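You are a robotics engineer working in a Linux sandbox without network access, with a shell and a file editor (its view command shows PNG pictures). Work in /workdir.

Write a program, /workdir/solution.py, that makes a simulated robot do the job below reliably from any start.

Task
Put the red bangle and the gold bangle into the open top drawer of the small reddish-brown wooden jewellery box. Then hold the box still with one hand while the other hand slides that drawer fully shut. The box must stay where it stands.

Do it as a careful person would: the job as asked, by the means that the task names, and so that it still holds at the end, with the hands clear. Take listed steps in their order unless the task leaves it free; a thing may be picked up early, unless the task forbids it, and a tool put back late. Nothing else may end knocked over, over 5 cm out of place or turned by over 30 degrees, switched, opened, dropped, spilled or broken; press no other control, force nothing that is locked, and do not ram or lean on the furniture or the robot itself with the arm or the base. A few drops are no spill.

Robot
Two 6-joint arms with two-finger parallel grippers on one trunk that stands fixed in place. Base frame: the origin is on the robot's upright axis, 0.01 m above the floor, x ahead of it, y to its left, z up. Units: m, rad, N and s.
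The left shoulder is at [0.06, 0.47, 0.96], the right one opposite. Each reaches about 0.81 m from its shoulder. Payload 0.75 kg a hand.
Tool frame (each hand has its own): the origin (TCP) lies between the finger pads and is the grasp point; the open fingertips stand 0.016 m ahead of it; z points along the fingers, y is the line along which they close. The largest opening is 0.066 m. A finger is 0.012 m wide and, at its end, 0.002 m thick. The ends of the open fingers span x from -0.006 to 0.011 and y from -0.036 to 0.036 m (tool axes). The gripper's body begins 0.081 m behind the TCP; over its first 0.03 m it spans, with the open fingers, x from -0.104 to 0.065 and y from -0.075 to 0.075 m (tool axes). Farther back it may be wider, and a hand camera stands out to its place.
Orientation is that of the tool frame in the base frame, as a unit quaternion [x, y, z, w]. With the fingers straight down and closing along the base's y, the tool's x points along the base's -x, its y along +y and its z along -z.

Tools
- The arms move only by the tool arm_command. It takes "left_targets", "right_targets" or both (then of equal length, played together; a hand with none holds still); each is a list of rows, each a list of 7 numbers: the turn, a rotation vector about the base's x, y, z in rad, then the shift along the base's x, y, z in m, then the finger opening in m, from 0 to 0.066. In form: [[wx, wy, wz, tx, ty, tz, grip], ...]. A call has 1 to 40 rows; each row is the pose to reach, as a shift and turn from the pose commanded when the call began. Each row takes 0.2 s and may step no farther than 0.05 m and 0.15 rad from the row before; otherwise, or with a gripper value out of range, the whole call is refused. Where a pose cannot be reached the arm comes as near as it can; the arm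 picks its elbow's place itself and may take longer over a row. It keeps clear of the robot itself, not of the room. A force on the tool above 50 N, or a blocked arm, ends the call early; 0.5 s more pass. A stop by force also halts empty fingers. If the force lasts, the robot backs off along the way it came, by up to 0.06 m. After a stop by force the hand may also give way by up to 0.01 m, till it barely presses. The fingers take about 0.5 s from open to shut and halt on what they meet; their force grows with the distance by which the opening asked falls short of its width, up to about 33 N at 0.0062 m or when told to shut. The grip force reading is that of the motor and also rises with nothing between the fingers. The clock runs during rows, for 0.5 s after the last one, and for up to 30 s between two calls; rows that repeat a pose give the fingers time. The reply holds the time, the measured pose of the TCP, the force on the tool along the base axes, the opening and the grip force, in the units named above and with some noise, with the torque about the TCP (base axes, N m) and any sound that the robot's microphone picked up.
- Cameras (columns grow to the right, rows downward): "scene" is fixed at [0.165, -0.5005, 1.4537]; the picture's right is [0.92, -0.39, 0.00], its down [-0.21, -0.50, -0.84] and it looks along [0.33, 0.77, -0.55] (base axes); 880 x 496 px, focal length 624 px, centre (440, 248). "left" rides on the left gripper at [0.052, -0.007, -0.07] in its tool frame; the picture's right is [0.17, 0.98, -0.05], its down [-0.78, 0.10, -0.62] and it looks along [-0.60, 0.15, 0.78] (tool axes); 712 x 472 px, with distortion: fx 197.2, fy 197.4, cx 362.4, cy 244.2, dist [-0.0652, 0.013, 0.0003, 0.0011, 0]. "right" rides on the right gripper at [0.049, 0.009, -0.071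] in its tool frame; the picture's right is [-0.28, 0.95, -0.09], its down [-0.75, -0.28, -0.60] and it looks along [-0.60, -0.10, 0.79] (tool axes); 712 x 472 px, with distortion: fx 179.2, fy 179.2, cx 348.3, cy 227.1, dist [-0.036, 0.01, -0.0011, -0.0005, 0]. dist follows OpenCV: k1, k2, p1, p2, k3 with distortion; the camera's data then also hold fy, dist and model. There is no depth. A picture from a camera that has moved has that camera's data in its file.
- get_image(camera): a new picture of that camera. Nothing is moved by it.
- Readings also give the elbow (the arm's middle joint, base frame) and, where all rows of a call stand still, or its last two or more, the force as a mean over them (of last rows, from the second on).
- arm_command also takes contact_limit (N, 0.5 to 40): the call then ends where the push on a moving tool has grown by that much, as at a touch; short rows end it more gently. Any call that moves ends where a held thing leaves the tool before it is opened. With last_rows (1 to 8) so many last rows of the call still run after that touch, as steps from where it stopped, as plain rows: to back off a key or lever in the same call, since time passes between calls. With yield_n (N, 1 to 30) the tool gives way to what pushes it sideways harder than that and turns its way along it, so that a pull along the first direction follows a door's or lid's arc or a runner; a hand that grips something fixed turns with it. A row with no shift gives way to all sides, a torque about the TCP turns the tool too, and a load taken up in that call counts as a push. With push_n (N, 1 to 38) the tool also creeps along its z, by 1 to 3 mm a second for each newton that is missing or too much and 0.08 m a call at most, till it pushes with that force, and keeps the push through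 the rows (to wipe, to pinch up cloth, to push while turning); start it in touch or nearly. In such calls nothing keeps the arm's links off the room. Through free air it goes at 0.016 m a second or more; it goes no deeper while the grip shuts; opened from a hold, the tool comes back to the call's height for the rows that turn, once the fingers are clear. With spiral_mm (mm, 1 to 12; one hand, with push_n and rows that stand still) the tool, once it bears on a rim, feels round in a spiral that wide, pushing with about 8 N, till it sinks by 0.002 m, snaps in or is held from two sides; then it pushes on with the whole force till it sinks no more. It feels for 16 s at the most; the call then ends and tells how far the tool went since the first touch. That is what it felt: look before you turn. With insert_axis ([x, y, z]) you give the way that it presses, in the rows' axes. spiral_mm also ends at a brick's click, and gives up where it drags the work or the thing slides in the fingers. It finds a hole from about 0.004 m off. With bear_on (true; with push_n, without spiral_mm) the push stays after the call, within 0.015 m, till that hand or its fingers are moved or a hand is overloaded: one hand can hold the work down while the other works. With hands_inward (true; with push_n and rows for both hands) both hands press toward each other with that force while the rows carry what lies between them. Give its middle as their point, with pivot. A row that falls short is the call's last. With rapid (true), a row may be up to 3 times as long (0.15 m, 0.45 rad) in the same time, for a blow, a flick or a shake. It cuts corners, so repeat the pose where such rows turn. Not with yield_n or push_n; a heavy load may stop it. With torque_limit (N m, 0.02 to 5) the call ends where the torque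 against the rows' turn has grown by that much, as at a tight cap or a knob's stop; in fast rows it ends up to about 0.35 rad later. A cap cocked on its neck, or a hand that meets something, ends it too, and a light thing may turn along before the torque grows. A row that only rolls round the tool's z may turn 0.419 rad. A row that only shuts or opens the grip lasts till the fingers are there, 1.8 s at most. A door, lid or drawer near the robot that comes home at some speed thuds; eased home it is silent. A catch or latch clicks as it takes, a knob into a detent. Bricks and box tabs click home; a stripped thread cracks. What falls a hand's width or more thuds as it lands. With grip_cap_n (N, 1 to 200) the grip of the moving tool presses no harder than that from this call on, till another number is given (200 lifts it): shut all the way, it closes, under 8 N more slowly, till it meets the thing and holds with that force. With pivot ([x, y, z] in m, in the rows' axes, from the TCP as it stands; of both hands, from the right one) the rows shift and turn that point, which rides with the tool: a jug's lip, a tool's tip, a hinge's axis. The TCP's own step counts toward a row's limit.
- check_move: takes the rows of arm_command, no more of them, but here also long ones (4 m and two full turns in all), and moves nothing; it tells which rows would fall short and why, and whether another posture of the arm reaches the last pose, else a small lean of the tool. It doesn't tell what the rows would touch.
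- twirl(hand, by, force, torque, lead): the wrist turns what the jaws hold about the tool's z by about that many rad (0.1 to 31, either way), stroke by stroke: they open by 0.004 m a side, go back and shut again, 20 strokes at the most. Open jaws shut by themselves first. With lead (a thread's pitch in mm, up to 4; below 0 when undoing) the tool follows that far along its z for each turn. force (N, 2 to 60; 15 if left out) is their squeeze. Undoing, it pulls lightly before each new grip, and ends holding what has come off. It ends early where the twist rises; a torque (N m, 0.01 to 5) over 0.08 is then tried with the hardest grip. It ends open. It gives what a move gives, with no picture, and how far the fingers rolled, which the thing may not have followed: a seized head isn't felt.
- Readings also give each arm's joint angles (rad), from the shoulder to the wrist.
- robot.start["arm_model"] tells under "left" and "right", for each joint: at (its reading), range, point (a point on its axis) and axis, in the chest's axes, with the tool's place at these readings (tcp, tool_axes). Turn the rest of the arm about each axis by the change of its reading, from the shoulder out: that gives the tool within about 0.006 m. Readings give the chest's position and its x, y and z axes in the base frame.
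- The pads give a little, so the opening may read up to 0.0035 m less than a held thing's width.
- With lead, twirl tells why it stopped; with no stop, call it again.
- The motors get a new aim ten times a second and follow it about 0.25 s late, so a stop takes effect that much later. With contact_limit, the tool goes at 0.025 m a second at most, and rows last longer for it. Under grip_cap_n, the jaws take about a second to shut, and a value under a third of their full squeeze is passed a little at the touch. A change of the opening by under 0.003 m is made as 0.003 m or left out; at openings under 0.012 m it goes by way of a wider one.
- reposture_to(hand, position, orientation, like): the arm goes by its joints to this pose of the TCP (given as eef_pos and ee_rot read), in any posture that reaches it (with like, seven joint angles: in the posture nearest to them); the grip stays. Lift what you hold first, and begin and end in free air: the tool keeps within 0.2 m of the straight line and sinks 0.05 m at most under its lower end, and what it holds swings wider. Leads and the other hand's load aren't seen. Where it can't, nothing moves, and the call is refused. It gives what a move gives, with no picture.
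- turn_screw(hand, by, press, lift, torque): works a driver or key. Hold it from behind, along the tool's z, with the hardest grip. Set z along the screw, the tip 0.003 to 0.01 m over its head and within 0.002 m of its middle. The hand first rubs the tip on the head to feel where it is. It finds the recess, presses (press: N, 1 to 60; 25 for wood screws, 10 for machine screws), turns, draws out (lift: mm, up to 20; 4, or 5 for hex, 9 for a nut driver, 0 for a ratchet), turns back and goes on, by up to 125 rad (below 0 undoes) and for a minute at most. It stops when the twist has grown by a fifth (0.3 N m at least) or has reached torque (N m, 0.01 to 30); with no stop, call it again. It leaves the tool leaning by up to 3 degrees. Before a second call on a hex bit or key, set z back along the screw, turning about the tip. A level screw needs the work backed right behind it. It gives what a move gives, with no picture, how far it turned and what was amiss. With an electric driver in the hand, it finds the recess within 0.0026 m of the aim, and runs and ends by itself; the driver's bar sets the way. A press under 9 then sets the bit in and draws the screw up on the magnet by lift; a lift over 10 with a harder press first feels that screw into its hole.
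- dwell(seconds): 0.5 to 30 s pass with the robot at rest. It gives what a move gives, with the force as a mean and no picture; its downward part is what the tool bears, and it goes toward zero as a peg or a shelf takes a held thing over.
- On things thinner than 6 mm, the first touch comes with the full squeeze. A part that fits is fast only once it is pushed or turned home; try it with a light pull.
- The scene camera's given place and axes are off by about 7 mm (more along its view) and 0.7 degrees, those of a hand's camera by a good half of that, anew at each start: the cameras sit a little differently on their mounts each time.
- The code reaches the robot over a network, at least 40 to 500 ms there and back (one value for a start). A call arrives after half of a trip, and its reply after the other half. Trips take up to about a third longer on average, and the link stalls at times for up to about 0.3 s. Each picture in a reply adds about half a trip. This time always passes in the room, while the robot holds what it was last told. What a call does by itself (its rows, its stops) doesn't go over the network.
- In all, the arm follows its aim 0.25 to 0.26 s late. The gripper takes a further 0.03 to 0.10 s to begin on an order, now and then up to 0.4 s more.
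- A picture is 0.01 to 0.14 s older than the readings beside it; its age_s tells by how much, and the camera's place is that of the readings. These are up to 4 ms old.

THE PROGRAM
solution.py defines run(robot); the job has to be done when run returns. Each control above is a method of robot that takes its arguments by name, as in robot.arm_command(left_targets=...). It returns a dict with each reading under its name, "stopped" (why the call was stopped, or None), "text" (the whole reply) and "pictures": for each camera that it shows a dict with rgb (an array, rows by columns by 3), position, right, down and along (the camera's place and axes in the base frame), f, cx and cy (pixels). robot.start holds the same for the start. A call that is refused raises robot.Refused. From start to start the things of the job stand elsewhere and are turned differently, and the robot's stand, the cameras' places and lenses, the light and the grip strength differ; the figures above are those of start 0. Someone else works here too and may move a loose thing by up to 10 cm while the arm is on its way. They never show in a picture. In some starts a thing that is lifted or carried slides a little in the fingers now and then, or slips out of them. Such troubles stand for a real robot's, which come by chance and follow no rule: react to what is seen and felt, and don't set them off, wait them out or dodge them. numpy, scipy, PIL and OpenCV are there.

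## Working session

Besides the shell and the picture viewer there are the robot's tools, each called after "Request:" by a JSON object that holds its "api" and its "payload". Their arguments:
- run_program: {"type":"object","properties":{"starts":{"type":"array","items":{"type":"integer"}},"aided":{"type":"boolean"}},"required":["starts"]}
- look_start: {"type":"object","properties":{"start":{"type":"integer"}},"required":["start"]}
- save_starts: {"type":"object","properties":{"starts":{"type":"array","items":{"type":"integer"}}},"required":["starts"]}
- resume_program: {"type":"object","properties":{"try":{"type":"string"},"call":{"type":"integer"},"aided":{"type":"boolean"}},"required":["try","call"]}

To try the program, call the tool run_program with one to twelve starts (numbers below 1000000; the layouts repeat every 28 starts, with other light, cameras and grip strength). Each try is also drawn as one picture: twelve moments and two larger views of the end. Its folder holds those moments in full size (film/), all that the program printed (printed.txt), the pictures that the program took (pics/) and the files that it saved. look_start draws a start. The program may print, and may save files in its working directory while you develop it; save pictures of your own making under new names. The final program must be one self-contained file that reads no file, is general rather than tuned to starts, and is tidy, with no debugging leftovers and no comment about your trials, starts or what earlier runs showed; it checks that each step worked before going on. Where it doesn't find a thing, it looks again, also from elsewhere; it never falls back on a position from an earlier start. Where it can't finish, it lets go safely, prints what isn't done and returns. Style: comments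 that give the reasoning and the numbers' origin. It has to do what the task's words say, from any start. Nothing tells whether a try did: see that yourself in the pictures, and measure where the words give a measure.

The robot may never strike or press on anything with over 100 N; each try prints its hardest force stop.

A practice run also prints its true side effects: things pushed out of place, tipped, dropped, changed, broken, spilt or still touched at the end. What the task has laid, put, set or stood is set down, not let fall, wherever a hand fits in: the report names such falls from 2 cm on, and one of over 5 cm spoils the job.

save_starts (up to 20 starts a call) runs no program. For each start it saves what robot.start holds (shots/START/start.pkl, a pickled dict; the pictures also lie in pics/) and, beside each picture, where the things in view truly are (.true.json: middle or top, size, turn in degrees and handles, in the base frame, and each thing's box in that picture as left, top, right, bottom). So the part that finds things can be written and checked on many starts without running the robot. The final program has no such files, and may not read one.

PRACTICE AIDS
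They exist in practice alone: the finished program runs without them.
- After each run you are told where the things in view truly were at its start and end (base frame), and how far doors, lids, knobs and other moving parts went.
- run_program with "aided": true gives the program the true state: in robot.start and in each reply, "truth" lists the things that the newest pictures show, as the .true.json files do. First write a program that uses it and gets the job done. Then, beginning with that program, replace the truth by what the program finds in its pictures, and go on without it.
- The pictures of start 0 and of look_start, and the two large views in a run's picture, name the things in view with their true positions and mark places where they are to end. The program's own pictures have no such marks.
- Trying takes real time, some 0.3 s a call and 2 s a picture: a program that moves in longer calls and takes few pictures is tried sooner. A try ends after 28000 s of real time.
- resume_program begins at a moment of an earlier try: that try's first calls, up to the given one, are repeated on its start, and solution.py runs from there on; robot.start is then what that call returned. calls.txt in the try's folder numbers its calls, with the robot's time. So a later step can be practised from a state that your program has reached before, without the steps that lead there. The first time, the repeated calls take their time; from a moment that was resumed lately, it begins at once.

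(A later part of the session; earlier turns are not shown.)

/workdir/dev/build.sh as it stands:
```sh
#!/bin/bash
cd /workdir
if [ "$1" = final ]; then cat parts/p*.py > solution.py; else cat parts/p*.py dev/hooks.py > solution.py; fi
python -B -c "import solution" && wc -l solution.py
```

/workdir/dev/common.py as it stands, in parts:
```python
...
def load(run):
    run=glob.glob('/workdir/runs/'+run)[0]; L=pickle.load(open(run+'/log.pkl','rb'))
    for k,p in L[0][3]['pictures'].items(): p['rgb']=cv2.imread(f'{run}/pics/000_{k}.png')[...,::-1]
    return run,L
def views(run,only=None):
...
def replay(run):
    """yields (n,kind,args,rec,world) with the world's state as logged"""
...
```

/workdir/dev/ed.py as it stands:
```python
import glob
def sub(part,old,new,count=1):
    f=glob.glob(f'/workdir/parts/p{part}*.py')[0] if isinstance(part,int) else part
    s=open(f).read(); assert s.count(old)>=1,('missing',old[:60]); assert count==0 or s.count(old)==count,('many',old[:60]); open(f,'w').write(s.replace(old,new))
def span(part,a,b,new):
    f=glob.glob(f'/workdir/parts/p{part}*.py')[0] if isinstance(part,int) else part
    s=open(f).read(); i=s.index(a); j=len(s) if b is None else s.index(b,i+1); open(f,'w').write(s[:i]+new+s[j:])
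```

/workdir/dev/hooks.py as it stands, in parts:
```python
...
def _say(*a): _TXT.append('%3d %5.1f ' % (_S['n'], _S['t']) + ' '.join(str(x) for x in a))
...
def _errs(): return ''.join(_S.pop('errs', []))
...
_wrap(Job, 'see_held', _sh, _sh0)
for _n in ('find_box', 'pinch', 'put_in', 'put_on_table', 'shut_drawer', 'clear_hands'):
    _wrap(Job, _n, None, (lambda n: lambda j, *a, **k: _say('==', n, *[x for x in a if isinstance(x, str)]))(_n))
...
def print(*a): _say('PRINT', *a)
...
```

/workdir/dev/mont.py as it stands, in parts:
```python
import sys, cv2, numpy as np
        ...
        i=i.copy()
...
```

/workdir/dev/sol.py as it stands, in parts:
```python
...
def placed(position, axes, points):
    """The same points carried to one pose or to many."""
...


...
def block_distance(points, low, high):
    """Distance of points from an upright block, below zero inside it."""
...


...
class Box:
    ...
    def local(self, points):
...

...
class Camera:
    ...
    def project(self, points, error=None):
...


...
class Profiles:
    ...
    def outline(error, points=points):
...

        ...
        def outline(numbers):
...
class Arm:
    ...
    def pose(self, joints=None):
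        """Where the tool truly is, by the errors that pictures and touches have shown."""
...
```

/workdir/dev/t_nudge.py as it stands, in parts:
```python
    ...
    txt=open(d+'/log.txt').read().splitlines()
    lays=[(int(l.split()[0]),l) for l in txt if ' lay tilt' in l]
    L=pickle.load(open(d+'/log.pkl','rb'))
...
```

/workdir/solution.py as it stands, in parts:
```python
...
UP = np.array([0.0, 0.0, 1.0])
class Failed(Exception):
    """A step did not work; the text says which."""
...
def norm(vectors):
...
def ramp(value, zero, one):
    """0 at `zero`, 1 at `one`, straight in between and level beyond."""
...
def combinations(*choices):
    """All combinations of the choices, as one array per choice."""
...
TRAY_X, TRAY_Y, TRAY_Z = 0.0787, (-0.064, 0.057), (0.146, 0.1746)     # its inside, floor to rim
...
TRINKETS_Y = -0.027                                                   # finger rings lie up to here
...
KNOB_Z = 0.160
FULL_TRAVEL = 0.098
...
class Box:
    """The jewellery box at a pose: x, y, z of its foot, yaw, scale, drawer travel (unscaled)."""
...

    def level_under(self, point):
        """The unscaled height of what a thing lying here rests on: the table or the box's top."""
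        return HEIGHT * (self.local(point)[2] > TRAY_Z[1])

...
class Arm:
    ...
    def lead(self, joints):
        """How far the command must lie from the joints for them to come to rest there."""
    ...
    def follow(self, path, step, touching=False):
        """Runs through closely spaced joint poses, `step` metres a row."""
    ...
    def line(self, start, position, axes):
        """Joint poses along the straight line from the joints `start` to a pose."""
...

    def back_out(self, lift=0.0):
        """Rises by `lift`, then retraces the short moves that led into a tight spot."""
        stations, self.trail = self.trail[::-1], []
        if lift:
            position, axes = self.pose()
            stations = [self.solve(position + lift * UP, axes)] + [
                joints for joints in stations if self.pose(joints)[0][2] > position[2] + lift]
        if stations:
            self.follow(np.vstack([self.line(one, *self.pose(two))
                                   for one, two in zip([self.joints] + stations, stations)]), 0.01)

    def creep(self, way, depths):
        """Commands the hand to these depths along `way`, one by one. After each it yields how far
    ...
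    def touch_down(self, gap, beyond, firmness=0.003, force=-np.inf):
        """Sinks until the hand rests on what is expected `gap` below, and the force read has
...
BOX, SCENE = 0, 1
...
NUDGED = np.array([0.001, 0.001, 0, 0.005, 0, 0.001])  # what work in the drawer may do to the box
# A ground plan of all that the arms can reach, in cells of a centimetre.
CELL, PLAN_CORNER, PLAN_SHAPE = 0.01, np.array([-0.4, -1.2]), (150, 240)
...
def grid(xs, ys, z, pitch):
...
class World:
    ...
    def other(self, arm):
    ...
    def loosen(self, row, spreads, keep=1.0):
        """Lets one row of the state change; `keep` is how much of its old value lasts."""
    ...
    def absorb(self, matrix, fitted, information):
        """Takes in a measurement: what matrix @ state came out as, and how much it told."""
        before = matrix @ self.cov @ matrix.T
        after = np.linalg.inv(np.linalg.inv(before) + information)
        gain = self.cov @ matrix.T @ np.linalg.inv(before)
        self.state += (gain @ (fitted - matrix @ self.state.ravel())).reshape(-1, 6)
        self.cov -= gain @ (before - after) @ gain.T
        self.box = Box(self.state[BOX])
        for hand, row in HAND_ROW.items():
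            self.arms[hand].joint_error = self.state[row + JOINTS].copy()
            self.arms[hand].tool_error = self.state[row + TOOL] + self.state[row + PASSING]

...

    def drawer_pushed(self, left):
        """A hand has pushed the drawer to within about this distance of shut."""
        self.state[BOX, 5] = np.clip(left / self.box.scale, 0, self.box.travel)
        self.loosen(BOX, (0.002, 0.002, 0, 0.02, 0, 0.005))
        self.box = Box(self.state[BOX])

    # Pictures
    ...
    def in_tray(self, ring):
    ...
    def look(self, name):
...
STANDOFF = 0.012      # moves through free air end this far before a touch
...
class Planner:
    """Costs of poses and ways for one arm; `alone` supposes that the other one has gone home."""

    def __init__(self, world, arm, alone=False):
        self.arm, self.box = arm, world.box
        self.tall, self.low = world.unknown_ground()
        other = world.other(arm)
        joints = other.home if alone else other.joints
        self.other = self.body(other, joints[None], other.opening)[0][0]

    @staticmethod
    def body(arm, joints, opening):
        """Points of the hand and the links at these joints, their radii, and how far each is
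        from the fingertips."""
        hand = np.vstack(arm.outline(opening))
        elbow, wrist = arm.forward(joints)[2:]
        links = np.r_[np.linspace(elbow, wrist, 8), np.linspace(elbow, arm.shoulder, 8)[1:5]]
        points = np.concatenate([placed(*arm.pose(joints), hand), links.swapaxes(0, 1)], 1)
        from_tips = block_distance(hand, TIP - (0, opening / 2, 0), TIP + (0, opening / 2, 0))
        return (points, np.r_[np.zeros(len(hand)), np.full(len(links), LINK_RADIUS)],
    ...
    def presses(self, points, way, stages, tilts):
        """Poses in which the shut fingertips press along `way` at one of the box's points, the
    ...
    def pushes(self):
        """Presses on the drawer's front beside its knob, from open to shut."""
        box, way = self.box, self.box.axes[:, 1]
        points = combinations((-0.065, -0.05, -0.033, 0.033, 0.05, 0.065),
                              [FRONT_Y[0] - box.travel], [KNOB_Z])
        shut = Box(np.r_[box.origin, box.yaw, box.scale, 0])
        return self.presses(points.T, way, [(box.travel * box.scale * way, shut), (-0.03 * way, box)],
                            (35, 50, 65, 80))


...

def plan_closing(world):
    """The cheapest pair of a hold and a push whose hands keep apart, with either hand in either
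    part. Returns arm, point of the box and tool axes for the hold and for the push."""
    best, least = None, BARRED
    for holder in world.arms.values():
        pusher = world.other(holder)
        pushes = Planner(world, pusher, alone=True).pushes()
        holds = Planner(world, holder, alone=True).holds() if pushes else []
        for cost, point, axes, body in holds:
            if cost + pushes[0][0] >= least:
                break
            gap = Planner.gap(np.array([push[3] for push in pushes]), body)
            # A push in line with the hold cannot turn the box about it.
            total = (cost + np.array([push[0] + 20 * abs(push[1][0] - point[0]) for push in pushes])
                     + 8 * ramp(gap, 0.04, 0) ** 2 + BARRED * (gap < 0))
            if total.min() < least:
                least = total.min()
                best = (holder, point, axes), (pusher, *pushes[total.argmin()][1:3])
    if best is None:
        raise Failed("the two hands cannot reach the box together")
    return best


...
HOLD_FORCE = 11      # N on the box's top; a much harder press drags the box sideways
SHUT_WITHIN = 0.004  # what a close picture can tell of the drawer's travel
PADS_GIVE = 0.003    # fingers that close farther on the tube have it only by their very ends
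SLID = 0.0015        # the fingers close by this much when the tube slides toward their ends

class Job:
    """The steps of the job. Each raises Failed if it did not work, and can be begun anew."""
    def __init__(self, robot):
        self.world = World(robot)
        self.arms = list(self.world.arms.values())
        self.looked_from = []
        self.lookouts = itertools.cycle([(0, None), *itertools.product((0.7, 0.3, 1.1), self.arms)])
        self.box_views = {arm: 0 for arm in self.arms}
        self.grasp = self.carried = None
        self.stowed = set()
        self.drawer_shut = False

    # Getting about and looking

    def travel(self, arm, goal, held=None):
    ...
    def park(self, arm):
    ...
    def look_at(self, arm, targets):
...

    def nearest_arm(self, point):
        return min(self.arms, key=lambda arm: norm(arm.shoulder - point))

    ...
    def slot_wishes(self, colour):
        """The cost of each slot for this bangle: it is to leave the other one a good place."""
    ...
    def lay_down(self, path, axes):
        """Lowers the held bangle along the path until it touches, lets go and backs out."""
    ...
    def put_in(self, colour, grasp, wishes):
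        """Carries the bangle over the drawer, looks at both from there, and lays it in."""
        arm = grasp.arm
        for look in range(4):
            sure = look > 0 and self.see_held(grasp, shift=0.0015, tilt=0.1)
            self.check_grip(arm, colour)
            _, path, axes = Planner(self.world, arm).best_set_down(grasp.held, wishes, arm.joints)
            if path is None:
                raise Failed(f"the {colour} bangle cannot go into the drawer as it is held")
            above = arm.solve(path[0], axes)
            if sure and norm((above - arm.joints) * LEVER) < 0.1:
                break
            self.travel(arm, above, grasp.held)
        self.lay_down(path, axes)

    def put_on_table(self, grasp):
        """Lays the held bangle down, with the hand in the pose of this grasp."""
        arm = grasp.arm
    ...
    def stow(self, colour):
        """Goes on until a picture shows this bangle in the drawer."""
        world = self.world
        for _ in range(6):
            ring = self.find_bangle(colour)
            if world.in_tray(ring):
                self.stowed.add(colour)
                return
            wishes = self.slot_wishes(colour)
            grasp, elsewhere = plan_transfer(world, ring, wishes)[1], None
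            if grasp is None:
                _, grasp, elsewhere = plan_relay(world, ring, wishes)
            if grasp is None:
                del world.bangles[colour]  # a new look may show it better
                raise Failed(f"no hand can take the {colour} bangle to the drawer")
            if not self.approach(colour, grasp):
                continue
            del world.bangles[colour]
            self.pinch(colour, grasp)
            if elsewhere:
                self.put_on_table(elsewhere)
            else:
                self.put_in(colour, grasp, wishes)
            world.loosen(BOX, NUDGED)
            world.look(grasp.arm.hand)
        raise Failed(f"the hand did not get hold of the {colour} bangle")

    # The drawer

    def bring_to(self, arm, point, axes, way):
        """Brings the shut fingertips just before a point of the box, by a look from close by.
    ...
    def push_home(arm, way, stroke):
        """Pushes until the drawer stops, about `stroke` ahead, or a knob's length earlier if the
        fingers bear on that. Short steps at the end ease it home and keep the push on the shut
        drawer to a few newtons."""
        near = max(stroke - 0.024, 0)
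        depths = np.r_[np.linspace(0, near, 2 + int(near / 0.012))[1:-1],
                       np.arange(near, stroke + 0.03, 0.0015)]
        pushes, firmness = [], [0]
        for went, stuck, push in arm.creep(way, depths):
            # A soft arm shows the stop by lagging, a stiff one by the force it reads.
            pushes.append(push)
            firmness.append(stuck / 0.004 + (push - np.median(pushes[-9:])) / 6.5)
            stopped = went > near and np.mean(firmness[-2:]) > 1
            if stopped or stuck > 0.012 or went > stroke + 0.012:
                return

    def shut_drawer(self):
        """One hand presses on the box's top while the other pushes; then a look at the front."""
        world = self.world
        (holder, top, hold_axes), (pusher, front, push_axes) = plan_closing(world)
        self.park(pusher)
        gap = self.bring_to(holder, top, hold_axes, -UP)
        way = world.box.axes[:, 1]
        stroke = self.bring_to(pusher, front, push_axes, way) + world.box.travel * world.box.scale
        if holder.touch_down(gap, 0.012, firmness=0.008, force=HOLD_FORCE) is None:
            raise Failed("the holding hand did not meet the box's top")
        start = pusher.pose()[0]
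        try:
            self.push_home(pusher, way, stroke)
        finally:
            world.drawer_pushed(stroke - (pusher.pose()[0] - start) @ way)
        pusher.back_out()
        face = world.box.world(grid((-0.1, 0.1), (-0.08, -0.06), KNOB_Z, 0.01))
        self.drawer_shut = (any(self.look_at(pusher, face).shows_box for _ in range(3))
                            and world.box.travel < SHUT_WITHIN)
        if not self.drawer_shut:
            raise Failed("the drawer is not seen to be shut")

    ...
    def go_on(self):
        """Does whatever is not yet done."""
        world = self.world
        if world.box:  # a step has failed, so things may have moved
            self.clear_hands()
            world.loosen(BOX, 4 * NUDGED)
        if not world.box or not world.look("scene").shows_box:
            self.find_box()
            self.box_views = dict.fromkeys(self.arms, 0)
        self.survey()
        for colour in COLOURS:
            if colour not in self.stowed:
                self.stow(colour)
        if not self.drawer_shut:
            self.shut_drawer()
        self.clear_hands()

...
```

View /workdir/dev/m1.png

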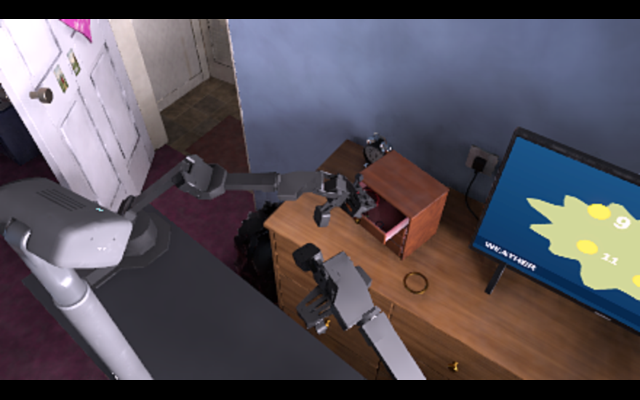

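```bash
cd /workdir && cat > dev/t_push.py <<'E'
import glob,sys,os,numpy as np
for d in sorted(glob.glob('/workdir/runs/'+sys.argv[1])):
    if not os.path.exists(d+'/log.txt'): continue
    for l in open(d+'/log.txt'):
        w=l.split()
        if len(w)>4 and w[2]=='push':
            s=float(w[4]); a=np.array([list(map(float,x.split('/'))) for x in w[5:] if x.count('/')==2 and '[' not in x])
            k=a[:,0]>s-10; base=np.median(a[(a[:,0]>s-22)&(a[:,0]<s-7),2]) if ((a[:,0]>s-22)&(a[:,0]<s-7)).any() else a[0,2]
            print(os.path.basename(d)[1:].replace('_start',' '),w[3][0],' '.join('%.0f:%.0f'%(x[0]-s,x[2]-base) for x in a[k][-9:]),'| %.1f'%a[-1,1])
E
python dev/t_push.py '01[2-7]*'
```

```text
12 16 l -10:1 -9:0 -8:0 -5:0 -4:1 -3:0 -3:2 -2:4 -3:5 | 3.9
12 17 l -9:0 -8:0 -6:0 -4:0 -3:0 -2:5 -2:10 | 1.3
12 18 l -9:0 -7:0 -5:1 -5:0 -3:1 -2:1 0:1 2:0 3:11 | 0.5
12 20 r -10:0 -8:1 -7:2 -5:2 -3:5 -3:10 | 0.7
12 22 r -8:1 -7:1 -5:2 -4:3 -2:3 -1:-10 0:12 | 0.0
12 23 r 2:4 3:4 5:2 6:4 7:4 8:4 10:4 12:4 13:4 | 0.0
13 1 r -9:0 -8:0 -7:1 -5:1 -3:1 -2:11 -2:11 | 1.0
13 10 r -10:0 -8:0 -6:1 -5:0 -5:1 -3:1 -2:4 -2:12 | 1.6
13 14 r -10:0 -8:2 -6:2 -6:1 -4:1 -2:2 0:3 0:10 2:10 | 0.7
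13 15 r -8:0 -6:0 -5:0 -4:1 -3:1 -1:1 -0:5 -0:10 | 1.5
13 18 l -9:2 -7:1 -6:1 -4:2 -3:3 -4:4 -3:6 | 2.4
13 18 l -8:-7 -8:0 -7:0 -5:1 -4:3 -4:4 -4:6 | 2.6
13 23 r -9:2 -7:3 -6:2 -5:2 -4:1 -3:8 -2:12 | 1.1
13 24 r -9:0 -8:2 -6:0 -5:0 -4:2 -3:4 -3:6 | 2.4
13 25 r -9:0 -8:0 -8:1 -6:0 -6:6 -5:11 | 2.0
13 26 r -8:-1 -7:1 -6:0 -4:0 -3:1 -2:3 -2:8 | 1.0
13 27 r -9:0 -7:0 -5:1 -5:0 -3:0 -1:0 -0:3 0:7 1:9 | 1.0
14 28 r -3:2 -2:2 0:2 1:2 2:3 3:3 4:-6 4:7 6:10 | 0.6
14 29 r -10:0 -9:0 -7:0 -6:0 -4:1 -3:1 -1:0 0:0 2:15 | 0.1
14 30 r -9:0 -8:0 -6:0 -5:0 -3:1 -2:1 -1:0 -0:9 1:12 | 0.5
14 31 r -7:1 -6:1 -5:2 -2:1 -1:2 0:2 2:3 2:9 3:10 | 0.8
14 39 l -8:-0 -8:0 -5:-0 -4:0 -4:0 -2:0 -2:2 -2:0 -3:2 | 4.2
14 41 r -10:0 -8:0 -6:1 -4:0 -3:1 -3:2 -2:5 -1:7 | 1.5
14 42 r -9:0 -8:0 -6:1 -5:0 -3:0 -2:1 -0:4 0:6 1:7 | 1.4
14 46 l -8:1 -7:1 -5:1 -4:0 -2:1 -0:0 1:1 2:6 2:13 | 1.4
14 49 r -9:-1 -8:0 -6:-1 -4:0 -4:2 -4:8 | 1.6
14 50 r -7:2 -5:2 -4:2 -2:2 -0:2 1:2 3:4 3:6 4:16 | 0.9
14 54 r -8:1 -7:1 -6:1 -4:1 -3:1 -2:7 -2:8 | 1.6
16 28 r -6:1 -4:2 -2:1 -2:2 0:3 2:2 4:3 4:11 5:13 | 1.1
16 31 r -9:1 -8:1 -7:1 -5:1 -3:1 -2:2 -0:2 0:4 0:9 | 1.7
16 32 r -8:0 -6:1 -6:0 -4:2 -2:1 -1:2 -1:10 -0:9 | 1.0
16 33 r -10:0 -9:0 -7:-1 -5:1 -4:2 -4:11 | 1.0
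16 34 r -9:0 -7:1 -6:1 -5:0 -3:1 -1:1 -1:6 -1:12 | 1.5
16 35 r -6:0 -4:1 -3:1 -2:1 -1:1 0:1 1:4 0:3 1:6 | 3.3
16 47 r -10:0 -8:0 -6:0 -5:0 -4:0 -4:5 -3:6 | 1.6
16 54 r -8:1 -7:2 -5:0 -4:-3 -3:3 -3:7 -2:13 | 1.8
17 36 r -6:2 -4:0 -3:0 -2:0 -0:0 1:2 2:2 3:8 4:10 | 0.6
17 37 r -9:0 -8:0 -6:0 -5:0 -4:1 -2:0 -1:2 0:9 0:13 | 1.2
17 38 r -9:1 -7:0 -5:0 -3:-1 -3:5 -3:7 | 1.5
17 40 r -10:0 -8:0 -6:1 -5:2 -4:1 -3:7 -1:7 | 0.0
17 43 r -9:0 -7:0 -6:0 -4:0 -2:0 -0:2 -0:4 -0:11 | 2.0
17 44 l -9:1 -6:-1 -5:1 -4:0 -2:2 0:3 0:4 -0:5 -0:5 | 4.0
17 45 l -9:1 -7:1 -6:1 -4:1 -2:2 -1:2 -0:3 0:8 1:10 | 1.7
17 48 r -8:2 -6:1 -5:2 -4:2 -2:1 -2:6 -0:9 | 0.5
17 51 r -8:0 -7:0 -6:1 -4:1 -3:2 -2:1 -1:5 -0:10 | 0.6
17 52 r -10:1 -8:0 -7:0 -5:0 -4:-1 -3:4 -3:7 | 1.9
17 52 r -9:0 -8:0 -6:0 -5:1 -4:1 -4:4 -4:5 | 3.1
17 53 r -5:0 -4:1 -2:1 -1:0 1:0 2:1 4:2 4:8 4:11 | 1.8
17 55 r 2:5 3:6 4:5 5:6 8:6 8:6 9:6 11:6 14:7 | 0.0
```

```bash
cd /workdir && sed -n '36,41p' runs/017_start44/calls.txt | cut -c1-120; python - <<'E'
import pickle
L=pickle.load(open('/workdir/runs/017_start44/log.pkl','rb'))
C=[k for n,kind,k,r in L if kind=='arm_command' and 38<=n<=40]
open('/workdir/solution.py','w').write('C=%r\n'%C+'''
def run(robot):
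    for k in C:
        robot.arm_command(**k)
        r=robot.get_image(camera="scene"); robot.get_image(camera="left")
        print([t["now"] for t in r["truth"] if t["name"]=="jewelry chest top drawer"])
''')
E
```

```text
36 63.5 s get_image
37 65.3 s arm_command
38 67.5 s arm_command
39 68.8 s arm_command
40 70.0 s arm_command
41 71.1 s arm_command
```

Request:
{"api": "resume_program", "payload": {"try": "017_start44", "call": 37, "aided": true}}

```text
start 44: the program ran to its end; ended at 71 s after 9 calls; force stops 0; side effects: bangle is still touched; picture: runs/018_start44/film.png
truly, at the start (base frame, m): bangle middle [0.526, 0.144, 0.835], turned 86.0 degrees; jewels drawer4 top [0.508, -0.083, 0.991], turned -98.0 degrees; bangle middle [0.491, -0.264, 0.835], turned 161.0 degrees; jewelry chest middle [0.617, -0.098, 0.935], turned -98.0 degrees; jewelry chest top drawer middle [0.489, -0.08, 0.999], slid to 0.107 (shut 0.0, open 0.107); finger ring middle [0.464, -0.12, 0.994], turned -95.0 degrees
truly, at the end (base frame, m): bangle middle [0.529, -0.042, 1.01], turned 87.0 degrees; jewels drawer4 top [0.53, -0.086, 0.991], turned -98.0 degrees; bangle middle [0.491, -0.264, 0.835], turned 161.0 degrees; jewelry chest middle [0.617, -0.098, 0.935], turned -98.0 degrees; jewelry chest top drawer middle [0.511, -0.083, 0.999], slid to 0.0854 (shut 0.0, open 0.107); finger ring middle [0.487, -0.07, 0.994], turned -99.0 degrees; finger ring middle [0.486, -0.123, 0.994], turned -95.0 degrees; jewelry chest third drawer middle [0.595, -0.095, 0.952], slid to 0.0 (shut 0.0, open 0.107); jewelry chest second drawer middle [0.595, -0.095, 0.906], slid to 0.0 (shut 0.0, open 0.107); jewelry chest bottom drawer middle [0.595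, -0.095, 0.859], slid to 0.0 (shut 0.0, open 0.107); alarm clock middle [0.79, 0.093, 0.91], turned -90.0 degrees; bureau top left drawer middle [0.545, -0.012, 0.65], slid to 0.0 (shut 0.0, open 0.346); television plug middle [0.885, -0.213, 0.988], turned -85.0 degrees; television cord middle [0.8, -0.337, 0.867]
truly, parts that move: jewelry chest top drawer slides from 0 (shut) to 107 (open) mm: 107 at the start, 85.4 to 107 on the way, 85.4 at the end; jewelry chest third drawer slides from 0 (shut) to 107 (open) mm: 0 at the start, 0 to 0 on the way, 0 at the end; jewelry chest second drawer slides from 0 (shut) to 107 (open) mm: 0 at the start, 0 to 0 on the way, 0 at the end; jewelry chest bottom drawer slides from 0 (shut) to 107 (open) mm: 0 at the start, 0 to 0 on the way, 0 at the end; bureau top left drawer slides from 0 (shut) to 346 (open) mm: 0 at the start, 0 to 0 on the way, 0 at the end
[0.107]
[0.1005]
[0.0855]
```

```bash
cd /workdir && dev/build.sh && ls runs/018_start44/pics runs/018_start44/film && python - <<'E'
import cv2,glob,numpy as np
f=sorted(glob.glob('/workdir/runs/018_start44/pics/*scene.png'))
print(f)
a=cv2.imread(f[-3]); cv2.imwrite('/workdir/dev/m2.png',a)
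E
```

```text
1968 solution.py
runs/018_start44/film:
00_0s.png
01_8s.png
02_23s.png
03_29s.png
04_38s.png
05_43s.png
06_54s.png
07_60s.png
08_65s.png
09_68s.png
10_71s.png
11_71s.png

runs/018_start44/pics:
050_scene.json
050_scene.png
051_left.json
051_left.png
053_scene.json
053_scene.png
054_left.json
054_left.png
056_scene.json
056_scene.png
057_left.json
057_left.png
['/workdir/runs/018_start44/pics/050_scene.png', '/workdir/runs/018_start44/pics/053_scene.png', '/workdir/runs/018_start44/pics/056_scene.png']
```

View /workdir/dev/m2.png

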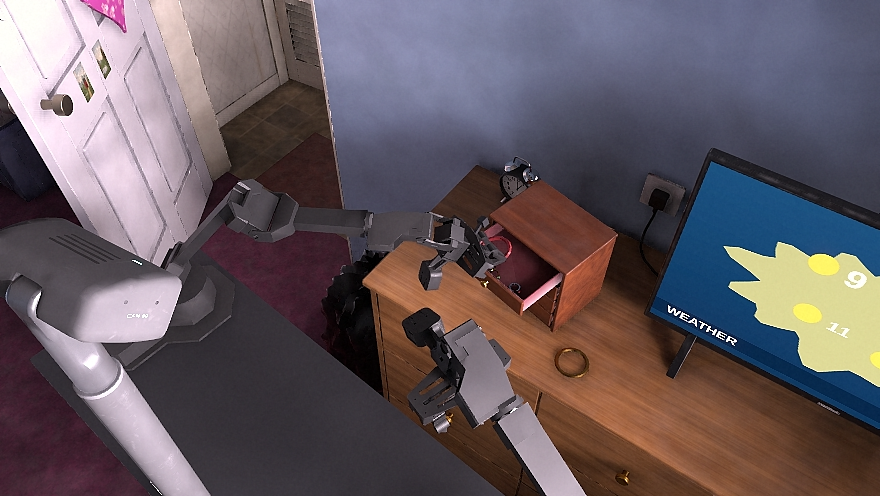

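```bash
cd /workdir && cat > /tmp/z.py <<'E'
import sys; sys.path.insert(0,'/workdir/dev')
from common import *
sv=[v for v in views('017_start44',[97])][0]
ims=[]
for n,kind,k,r,w in replay('017_start44'):
    if kind=='arm_command' and n in (38,40):
        a=cv2.imread('/workdir/runs/018_start44/pics/%s_scene.png'%{38:'050',40:'056'}[n])
        z=5; x0,y0=410,195
        c=cv2.resize((255*(a[y0:y0+115,x0:x0+125]/255)**.7).astype(np.uint8),None,fx=z,fy=z,interpolation=cv2.INTER_CUBIC)
        arm=w.arms['left']; P,R=arm.pose()
        if n==40:
            ims.append(c.copy())
            for part in arm.outline(arm.opening):
                px=(sv.project(placed(P,R,part))[0]+.5-(x0,y0))*z
                cv2.polylines(c,[cv2.convexHull(px.round().astype(np.int32))],True,(0,255,0),1)
            ims.append(c)
cv2.imwrite('/workdir/dev/m1.png',np.hstack(ims))
E
OMP_NUM_THREADS=1 python /tmp/z.py
```

```text
(no output)
```

View /workdir/dev/m1.png

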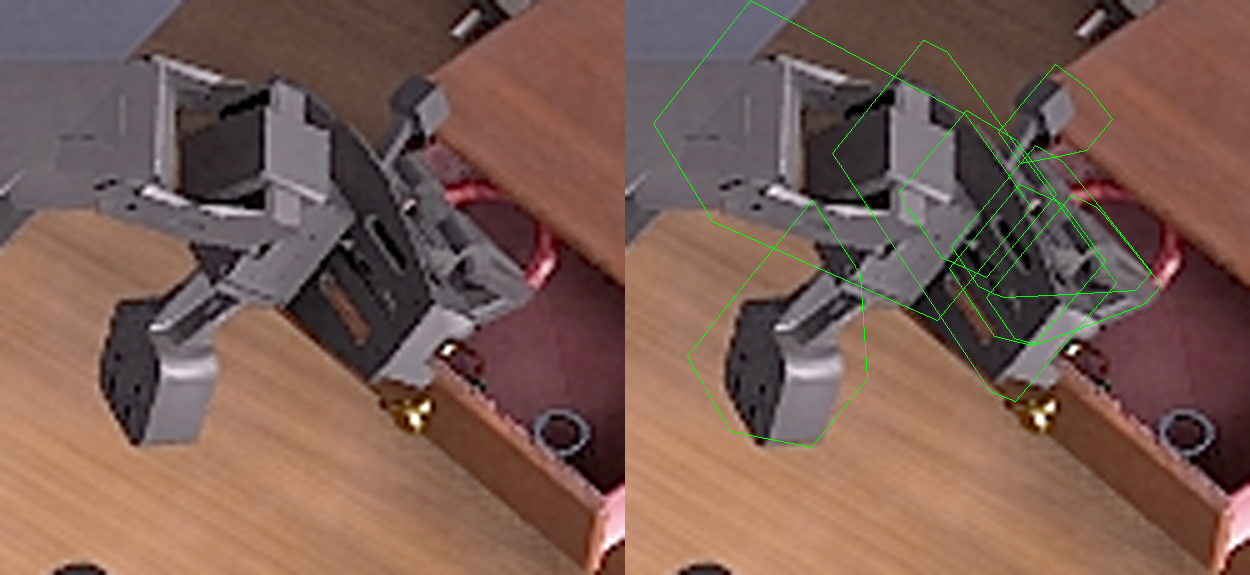

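```bash
cd /workdir && cat > dev/t_clear2.py <<'E'
from common import *
rows=[]
for d in sorted(glob.glob('/workdir/runs/'+sys.argv[1])):
    if not os.path.exists(d+'/log.pkl'): continue
    txt=open(d+'/log.txt').read().splitlines(); lays=[]
    for i,l in enumerate(txt):
        if ' lay tilt' in l and int(l.split()[-1][:-1])>100:
            f=[x for x in txt[i:] if ' feel ' in x or 'PRINT' in x][0]
            if 'feel' in f: lays.append((int(l.split()[0]),int(f.split()[0]),f.split()[3],l[10:]))
    best={}
    for n,kind,k,r,w in replay(os.path.basename(d)):
        for a,b,hand,l in lays:
            if kind=='arm_command' and a<n<=b:
                arm=w.arms[hand]; box=w.box
                P,R=arm.pose(); o=np.vstack(arm.outline(arm.opening)); o=o[o[:,2]<-.02]; pts=placed(P,R,o)
                dd=box.scale*block_distance(box.local(pts),box.low[5],box.high[5]); i=dd.argmin()
                best[l]=min(best.get(l,(9,)),(dd[i],n-a,tuple((o[i]*1e3).round())))
    rows+=[(v,os.path.basename(d),l) for l,v in best.items()]
print(len(rows))
for v,d,l in sorted(rows)[:14]: print('%.1f'%(v[0]*1e3),v[1],np.array(v[2]),d,l)
E
OMP_NUM_THREADS=1 python dev/t_clear2.py '01[2-7]*'
```

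```text
95
-2.7 10 [ 57. -18. -62.] 013_start1 lay tilt 49 tip 14 [-39 -76 165]
2.5 4 [-27.  28. -45.] 014_start50 lay tilt 51 tip 9 [39 -92 162]
2.5 8 [ 27. -28. -45.] 014_start46 lay tilt 55 tip 7 [-39 -89 161]
3.4 3 [-27. -25. -40.] 016_start28 lay tilt 50 tip 20 [39 -87 160]
3.6 2 [-24. -24. -34.] 012_start22 lay tilt 53 tip 13 [39 -85 157]
5.5 2 [-27. -26. -40.] 017_start44 lay tilt 48 tip 14 [-39 -86 157]
5.8 2 [-18.  19. -21.] 013_start14 lay tilt 48 tip 7 [-39 -87 161]
6.2 11 [ 43.  -6. -65.] 012_start16 lay tilt 44 tip 4 [-39 -86 152]
6.5 2 [-24.  24. -34.] 017_start51 lay tilt 42 tip 0 [-39 -85 150]
6.5 2 [-18.  19. -21.] 017_start36 lay tilt 34 tip 3 [-39 -83 151]
6.6 3 [-21.  21. -28.] 014_start42 lay tilt 44 tip 7 [-39 -84 161]
6.6 2 [-21.  22. -28.] 017_start48 lay tilt 42 tip 6 [39 -82 153]
6.8 12 [-27.  27. -45.] 014_start30 lay tilt 36 tip 4 [-39 -85 152]
6.9 6 [ 48.  -5. -66.] 013_start18 lay tilt 59 tip 8 [-39 -84 161]
```

```bash
cd /workdir && python - <<'E'
import glob,os
for d in sorted(glob.glob('runs/01[1-7]*')):
    if not os.path.exists(d+'/log.txt'): continue
    cur=None
    for l in open(d+'/log.txt'):
        w=l.split()
        if '== put_in' in l: cur=[]
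        elif cur is not None and len(w)>2 and w[2]=='view': cur.append(' '.join(w[4:7]))
        elif cur is not None and ('lay tilt' in l or 'PRINT' in l):
            if any('NO' in c for c in cur) or len(cur)>2: print(d,cur)
            cur=None
import json
tr=[]
for f in glob.glob('shots/*/pics/*scene*.true.json'):
    T=json.load(open(f)); T=T if isinstance(T,list) else T.get('things',T)
    for t in T:
        if t['name']=='jewelry chest top drawer': tr.append(t['now']/t['open'])
print(len(tr),sorted(tr)[:6])
E
```

```text
runs/012_start14 ['ok 0.71 173', 'ok 0.70 99', 'ok 0.66 165']
runs/013_start18 ['ok 0.70 130', 'ok 0.70 135', 'ok 0.74 133']
runs/017_start44 ['NO 0.45 88', 'NO 0.47 90', 'NO 0.49 92']
runs/017_start51 ['NO 0.43 97', 'ok 0.73 125']
runs/017_start53 ['NO 0.49 49', 'NO 0.43 52', 'NO 0.39 52']Traceback (most recent call last):
  File "<stdin>", line 17, in <module>
KeyError: 'open'
```

```bash
cd /workdir && grep -n "view.*NO 0.[34]" runs/017_start53/log.txt runs/017_start51/log.txt | cut -c1-170; grep -h "slid\|now" shots/0/pics/*scene*.true.json | head -5; python - <<'E'
import json,glob
T=json.load(open(glob.glob('/workdir/shots/0/pics/*scene*.true.json')[0]))
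T=T if isinstance(T,list) else T['things']
print([t for t in T if t['name']=='jewelry chest top drawer'])
E
```

```text
runs/017_start53/log.txt:87: 71 115.7 view right NO 0.49 49 boxerr [0.8 -0.3 -4.2 -0.3 -0.9 -1.4] cam [-0.4 -1.3 -2.4 -0.2 4.1 6.8] true bangles [-38 -85 156]t0 [33 -122 
runs/017_start53/log.txt:90: 73 116.9 view right NO 0.43 52 boxerr [0.8 -0.3 -4.2 -0.3 -0.9 -1.4] cam [-0.4 -1.3 -2.4 -0.2 4.1 6.7] true bangles [-38 -85 156]t0 [36 -125 
runs/017_start53/log.txt:93: 75 118.1 view right NO 0.39 52 boxerr [0.8 -0.3 -4.2 -0.3 -0.9 -1.4] cam [-0.4 -1.3 -2.4 -0.2 4.1 6.7] true bangles [-38 -85 156]t0 [36 -125 
runs/017_start53/log.txt:113: 97 155.1 view right NO 0.41 47 boxerr [3.1 -0.3 -4.3 -0.3 -0.6 1.1] cam [0.8 -0.6 -2.6 1.5 -2.1 6.2] true bangles [-42 -82 156]t0 [33 -84 15
runs/017_start51/log.txt:7:  7  16.5 view left NO 0.45 77 boxerr [16.9 13.1 -6.6 -0.6 0.0 0.9] cam [0.0 0.0 0.0 0.0 0.0 0.0] true bangles [-117 -197 10]t0 [79 -182 10]t0
runs/017_start51/log.txt:54: 37  75.5 view right NO 0.43 97 boxerr [6.7 -2.7 -1.9 -0.7 0.1 -1.6] cam [3.2 2.9 -5.1 -0.6 -0.3 6.9] true bangles [40 -125 199]t8 [75 -166 6]
runs/017_start51/log.txt:78: 56 106.5 view right NO 0.49 16 boxerr [5.8 -3.3 -4.0 -0.1 -0.1 -1.4] cam [-0.9 0.7 -7.1 -3.8 4.8 6.1] true bangles [29 -83 154]t0 [74 -166 8]
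runs/017_start51/log.txt:88: 69 121.3 view right NO 0.46 12 boxerr [5.0 -3.6 -3.0 -0.1 -0.5 -1.4] cam [-0.7 0.6 -7.2 -6.2 3.8 7.8] true bangles [29 -83 154]t0 [69 -162 8]
{"time_s": 0.0, "things": [{"name": "bangle", "centre": [0.465, 0.284, 0.759], "size": [0.067, 0.067, 0.008], "yaw": 166.0, "tilt": 0, "foot_top_z": [0.756, 0.763], "box": [401, 308, 439, 335]}, {"name": "jewels drawer4", "top": [0.517, 0.094, 0.902], "size": [0.157, 0.12], "yaw": -33.0}, {"name": "bangle", "centre": [0.591, -0.025, 0.759], "size": [0.067, 0.067, 0.008], "yaw": 76.0, "tilt": 0, "foot_top_z": [0.756, 0.763], "box": [560, 411, 608, 449]}, {"name": "jewelry chest", "centre": [0.572, 0.179, 0.851], "size": [0.197, 0.146, 0.191], "yaw": -33.0, "tilt": 0, "foot_top_z": [0.756, 0.947], "box": [439, 219, 580, 382]}, {"name": "jewelry chest top drawer", "centre": [0.508, 0.08, 0.909], "handles": [[0.474, 0.028, 0.916]], "moves": "slides", "axis": [-0.54, -0.84, 0.0], "now": 0.0977, "shut_open": [0.0, 0.098], "box": [436, 274, 569, 357]}, {"name": "jewelry chest third drawer", "centre": [0.561, 0.162, 0.867], "handles": [[0.528, 0.11, 0.873]], "moves": "slides", "axis": [-0.54, -0.84, 0.0], "now": 0.0, "shut_open": [0.0, 0.098]}, {"name": "jewelry chest second drawer", "centre": [0.561, 0.162, 0.824], "handles": [[0.528, 0.11, 0.831]], "moves": "slides", "axis": [-0.54, -0.84, 0.0], "now": 0.0, "shut_open": [0.0, 0.098]}, {"name": "jewelry chest bottom drawer", "centre": [0.561, 0.162, 0.782], "handles": [[0.528, 0.11, 0.788]], "moves": "slides", "axis": [-0.54, -0.84, 0.0], "now": 0.0, "shut_open": [0.0, 0.098], "box": [446, 343, 558, 375]}, {"name": "alarm clock", "centre": [0.569, 0.348, 0.828], "size": [0.094, 0.053, 0.147], "yaw": -10.0, "tilt": 4, "foot_top_z": [0.753, 0.903], "box": [433,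 227, 452, 280]}]}
[{'name': 'jewelry chest top drawer', 'centre': [0.508, 0.08, 0.909], 'handles': [[0.474, 0.028, 0.916]], 'moves': 'slides', 'axis': [-0.54, -0.84, 0.0], 'now': 0.0977, 'shut_open': [0.0, 0.098], 'box': [436, 274, 569, 357]}]
```

```bash
cd /workdir && python - <<'E'
import json,glob,sys
tr=[]
for f in glob.glob('shots/*/pics/*scene*.true.json'):
    for t in json.load(open(f))['things']:
        if t['name']=='jewelry chest top drawer': tr.append(round(t['now']/t['shut_open'][1]*98,1))
print(len(tr),sorted(tr)[:8])
sys.path.insert(0,'dev')
from ed import *
sub(8,'''SLID = 0.0015 ''','''NARROW = 0.084       # with less travel, a bangle has under 4 mm a side to pass into the drawer
SLID = 0.0015 ''')
sub(8,'''    def nearest_arm(self, point):''','''    def see_drawer(self, arm):
        """Looks how far the drawer stands out."""
        box = self.world.box
        face = box.world(grid((-0.1, 0.1), (-0.08, -0.06), KNOB_Z, 0.01) + box.pull)
        if not any(self.look_at(arm, face).shows_box for _ in range(3)):
            raise Failed("the drawer's front is not in sight")

    def nearest_arm(self, point):''')
sub(8,'''            self.travel(arm, above, grasp.held)
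        self.lay_down(path, axes)
''','''            self.travel(arm, above, grasp.held)
        if not sure and not self.world.look("scene").shows_box:
            raise Failed("the box is not seen where it should be")
        self.lay_down(path, axes)
''')
sub(8,'''            wishes = self.slot_wishes(colour)
            grasp, elsewhere''','''            if world.box.travel < NARROW and self.pulls < 2:
                self.draw_out()
            wishes = self.slot_wishes(colour)
            grasp, elsewhere''')
sub(8,'''            world.loosen(BOX, NUDGED)
            world.look(grasp.arm.hand)
''','''            world.loosen(BOX, NUDGED)
            world.look(grasp.arm.hand)
            world.loosen(BOX, DRAGGED)
            self.see_drawer(grasp.arm)
''')
sub(8,'''        self.drawer_shut = False

    # Getting''','''        self.pulls, self.drawer_shut = 0, False

    # Getting''')
sub(8,'''    @staticmethod
    def push_home(''','''    def draw_out(self):
        """Gives a drawer that has slid in its room back: presses on its floor and pulls."""
        world = self.world
        self.pulls += 1
        arm, point, axes = plan_pull(world)
        self.park(world.other(arm))
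        gap = self.bring_to(arm, point, axes, -UP)
        if arm.touch_down(gap, 0.012, firmness=0.008, force=HOLD_FORCE) is None:
            raise Failed("the fingertips did not meet the drawer's floor")
        arm.drag(world.box.shift_to(FULL_TRAVEL - 0.003))
        arm.back_out(lift=STANDOFF)
        world.drawer_moved(FULL_TRAVEL - 0.008)
        world.loosen(BOX, DRAGGED)
        self.see_drawer(arm)

    @staticmethod
    def push_home(''')
sub(8,'''            stopped = went > near and np.mean(firmness[-2:]) > 1
            if stopped or stuck > 0.012 or went > stroke + 0.012:
''','''            # Where the stop is due, half as much will do: on a slippery top, 4 N more than the
            # drawer takes can slide the box along with the holding hand.
            needed = 1 - ramp(went, stroke - 0.006, stroke) / 2
            stopped = went > near and np.mean(firmness[-2:]) > needed
            if stopped or stuck > 0.012 or went > stroke + 0.007:
''')
sub(8,'''            world.drawer_pushed(stroke - (pusher.pose()[0] - start) @ way)
        pusher.back_out()
        face = world.box.world(grid((-0.1, 0.1), (-0.08, -0.06), KNOB_Z, 0.01))
        self.drawer_shut = (any(self.look_at(pusher, face).shows_box for _ in range(3))
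                            and world.box.travel < SHUT_WITHIN)
''','''            left = (stroke - (pusher.pose()[0] - start) @ way) / world.box.scale
            world.drawer_moved(np.clip(left, 0, world.box.travel))
        pusher.back_out()
        self.see_drawer(pusher)
        self.drawer_shut = world.box.travel < SHUT_WITHIN
''')
sub(8,"world.loosen(BOX, 4 * NUDGED)","world.loosen(BOX, 4 * NUDGED)")
sub(6,'''    def drawer_pushed(self, left):
        """A hand has pushed the drawer to within about this distance of shut."""
        self.state[BOX, 5] = np.clip(left / self.box.scale, 0, self.box.travel)
        self.loosen(BOX, (0.002, 0.002, 0, 0.02, 0, 0.005))
        self.box = Box(self.state[BOX])
''','''    def drawer_moved(self, travel):
        """A hand has slid the drawer to about this travel."""
        self.state[BOX, 5] = travel
        self.loosen(BOX, (0.002, 0.002, 0, 0.02, 0, 0.005))
        self.renew_box()

    def renew_box(self):
        """Takes the box's pose from the state. What lies in the drawer rides with it."""
        box = Box(self.state[BOX])
        for colour, ring in self.bangles.items():
            if self.in_tray(ring):
                place = self.box.local(ring.centre) - self.box.pull
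                self.expected[colour] = ring.centre = box.world(place + box.pull)
        self.box = box
''')
sub(6,'''        self.cov -= gain @ (before - after) @ gain.T
        self.box = Box(self.state[BOX])
''','''        self.cov -= gain @ (before - after) @ gain.T
        self.renew_box()
''')
sub(6,'''# A ground plan of all''','''DRAGGED = np.array([0, 0, 0, 0, 0, 0.007])  # the drawer runs so lightly that a graze takes it along
# A ground plan of all''')
sub(2,'''    def level_under(self, point):''','''    def slid_to(self, travel):
        return Box(np.r_[self.origin, self.yaw, self.scale, travel])

    def shift_to(self, travel):
        """How the drawer moves when it slides to this travel."""
        return (self.travel - travel) * self.scale * self.axes[:, 1]

    def level_under(self, point):''')
sub(7,'''        shut = Box(np.r_[box.origin, box.yaw, box.scale, 0])
        return self.presses(points.T, way, [(box.travel * box.scale * way, shut), (-0.03 * way, box)],
                            (35, 50, 65, 80))
''','''        stages = [(box.shift_to(0), box.slid_to(0)), (-0.03 * way, box)]
        return self.presses(points.T, way, stages, (35, 50, 65, 80))

    def pulls(self, bangles):
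        """Presses on the drawer's floor, behind the finger rings and beside the bangles."""
        box = self.box
        points = [point for point in combinations(np.linspace(-0.045, 0.045, 7),
                                                  [TRINKETS_Y + 0.012 - box.travel], TRAY_Z[:1]).T
                  if all(norm(box.local(ring.centre) - point) > 0.05 for ring in bangles)]
        stages = [(0 * UP, box), (0.03 * UP, box),
                  (box.shift_to(FULL_TRAVEL), box.slid_to(FULL_TRAVEL))]
        return self.presses(points, -UP, stages, (15, 25, 35, 45)) if points else []
''')
sub(7,'''def plan_closing(world):''','''def plan_pull(world):
    """The arm, the point of the box and the tool's axes for drawing the drawer out."""
    pulls = [(cost, arm, point, axes) for arm in world.arms.values() for cost, point, axes, _
             in Planner(world, arm, alone=True).pulls(world.bangles.values())]
    if not pulls:
        raise Failed("no hand can draw the drawer out")
    return min(pulls, key=first)[1:]


def plan_closing(world):''')
sub(5,'''    def back_out(self, lift=0.0):''','''    def drag(self, shift):
        """Shifts the hand and keeps up its press."""
        aim = self.command - self.lead(self.joints)
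        position, axes = self.pose(aim)
        self.follow(self.line(aim, position + shift, axes), 0.003, touching=True)

    def back_out(self, lift=0.0):''')
E
cat > dev/force_push.py <<'E'
# dev only: pushes the drawer in by 22 mm after the first bangle is laid
_sd = Job.see_drawer
def _sd2(j, arm):
    if not _S.get('pushed') and any(j.world.in_tray(r) for r in j.world.bangles.values()):
        _S['pushed'] = 1; w = j.world
        _, (pusher, front, axes) = plan_closing(w)
        j.park(w.other(pusher)); way = w.box.axes[:, 1]
        gap = j.bring_to(pusher, front, axes, way)
        list(pusher.creep(way, [gap, gap + .011, gap + .022])); pusher.back_out(); _errs()
        _say('FORCED PUSH'); w.loosen(BOX, DRAGGED)
    _sd(j, arm)
Job.see_drawer = _sd2
E
sed -i "s/'put_on_table', 'shut_drawer'/'put_on_table', 'draw_out', 'shut_drawer'/" dev/hooks.py; dev/build.sh; cat dev/force_push.py >> solution.py
cat > /tmp/sim.py <<'E'
import glob,os,numpy as np
for d in sorted(glob.glob('/workdir/runs/01[0-7]*')):
    if not os.path.exists(d+'/log.txt'): continue
    for l in open(d+'/log.txt'):
        w=l.split()
        if len(w)>4 and w[2]=='push':
            s=float(w[4]); a=np.array([list(map(float,x.split('/'))) for x in w[5:] if x.count('/')==2 and '[' not in x])
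            P=[];F=[0];near=max(s-24,0)
            for i,(went,stuck,push) in enumerate(a):
                P.append(push); F.append(stuck/4+(push-np.median(P[-9:]))/6.5)
                if went>near and np.mean(F[-2:])>1-np.clip((went-s+6)/6,0,1)/2 or went>s+7: break
            if a[:,0].max()-a[:i+1,0].max()>.7: print(os.path.basename(d),'stop at %.1f'%(went-s),'F',np.round(F[-3:],1),'later max %.1f'%(a[:,0].max()-s))
E
python /tmp/sim.py
```

```text
80 [89.8, 89.8, 89.8, 90.3, 90.3, 90.3, 93.5, 93.5]
2041 solution.py
011_start19 stop at -0.1 F [0.2 0.3 1.1] later max 1.3
011_start6 stop at -2.3 F [0.  0.5 1. ] later max -1.2
012_start23 stop at -9.8 F [0.5 1.5 1.7] later max 13.1
013_start14 stop at 0.5 F [0.2 0.3 1.4] later max 1.7
013_start27 stop at 0.0 F [0.  0.5 1.3] later max 1.1
014_start30 stop at -0.3 F [0.2 0.  1.5] later max 1.0
014_start31 stop at 2.1 F [0.2 0.3 1.2] later max 2.9
014_start41 stop at -2.5 F [0.2 0.5 1.1] later max -1.2
016_start28 stop at 4.4 F [0.  0.2 1.6] later max 5.3
016_start32 stop at -1.1 F [0.  0.2 1.6] later max -0.1
017_start36 stop at 2.9 F [0.2 0.4 1.3] later max 4.1
017_start45 stop at 0.1 F [0.2 0.4 1.4] later max 0.8
017_start55 stop at -0.5 F [0.2 0.9 0.8] later max 13.5
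```

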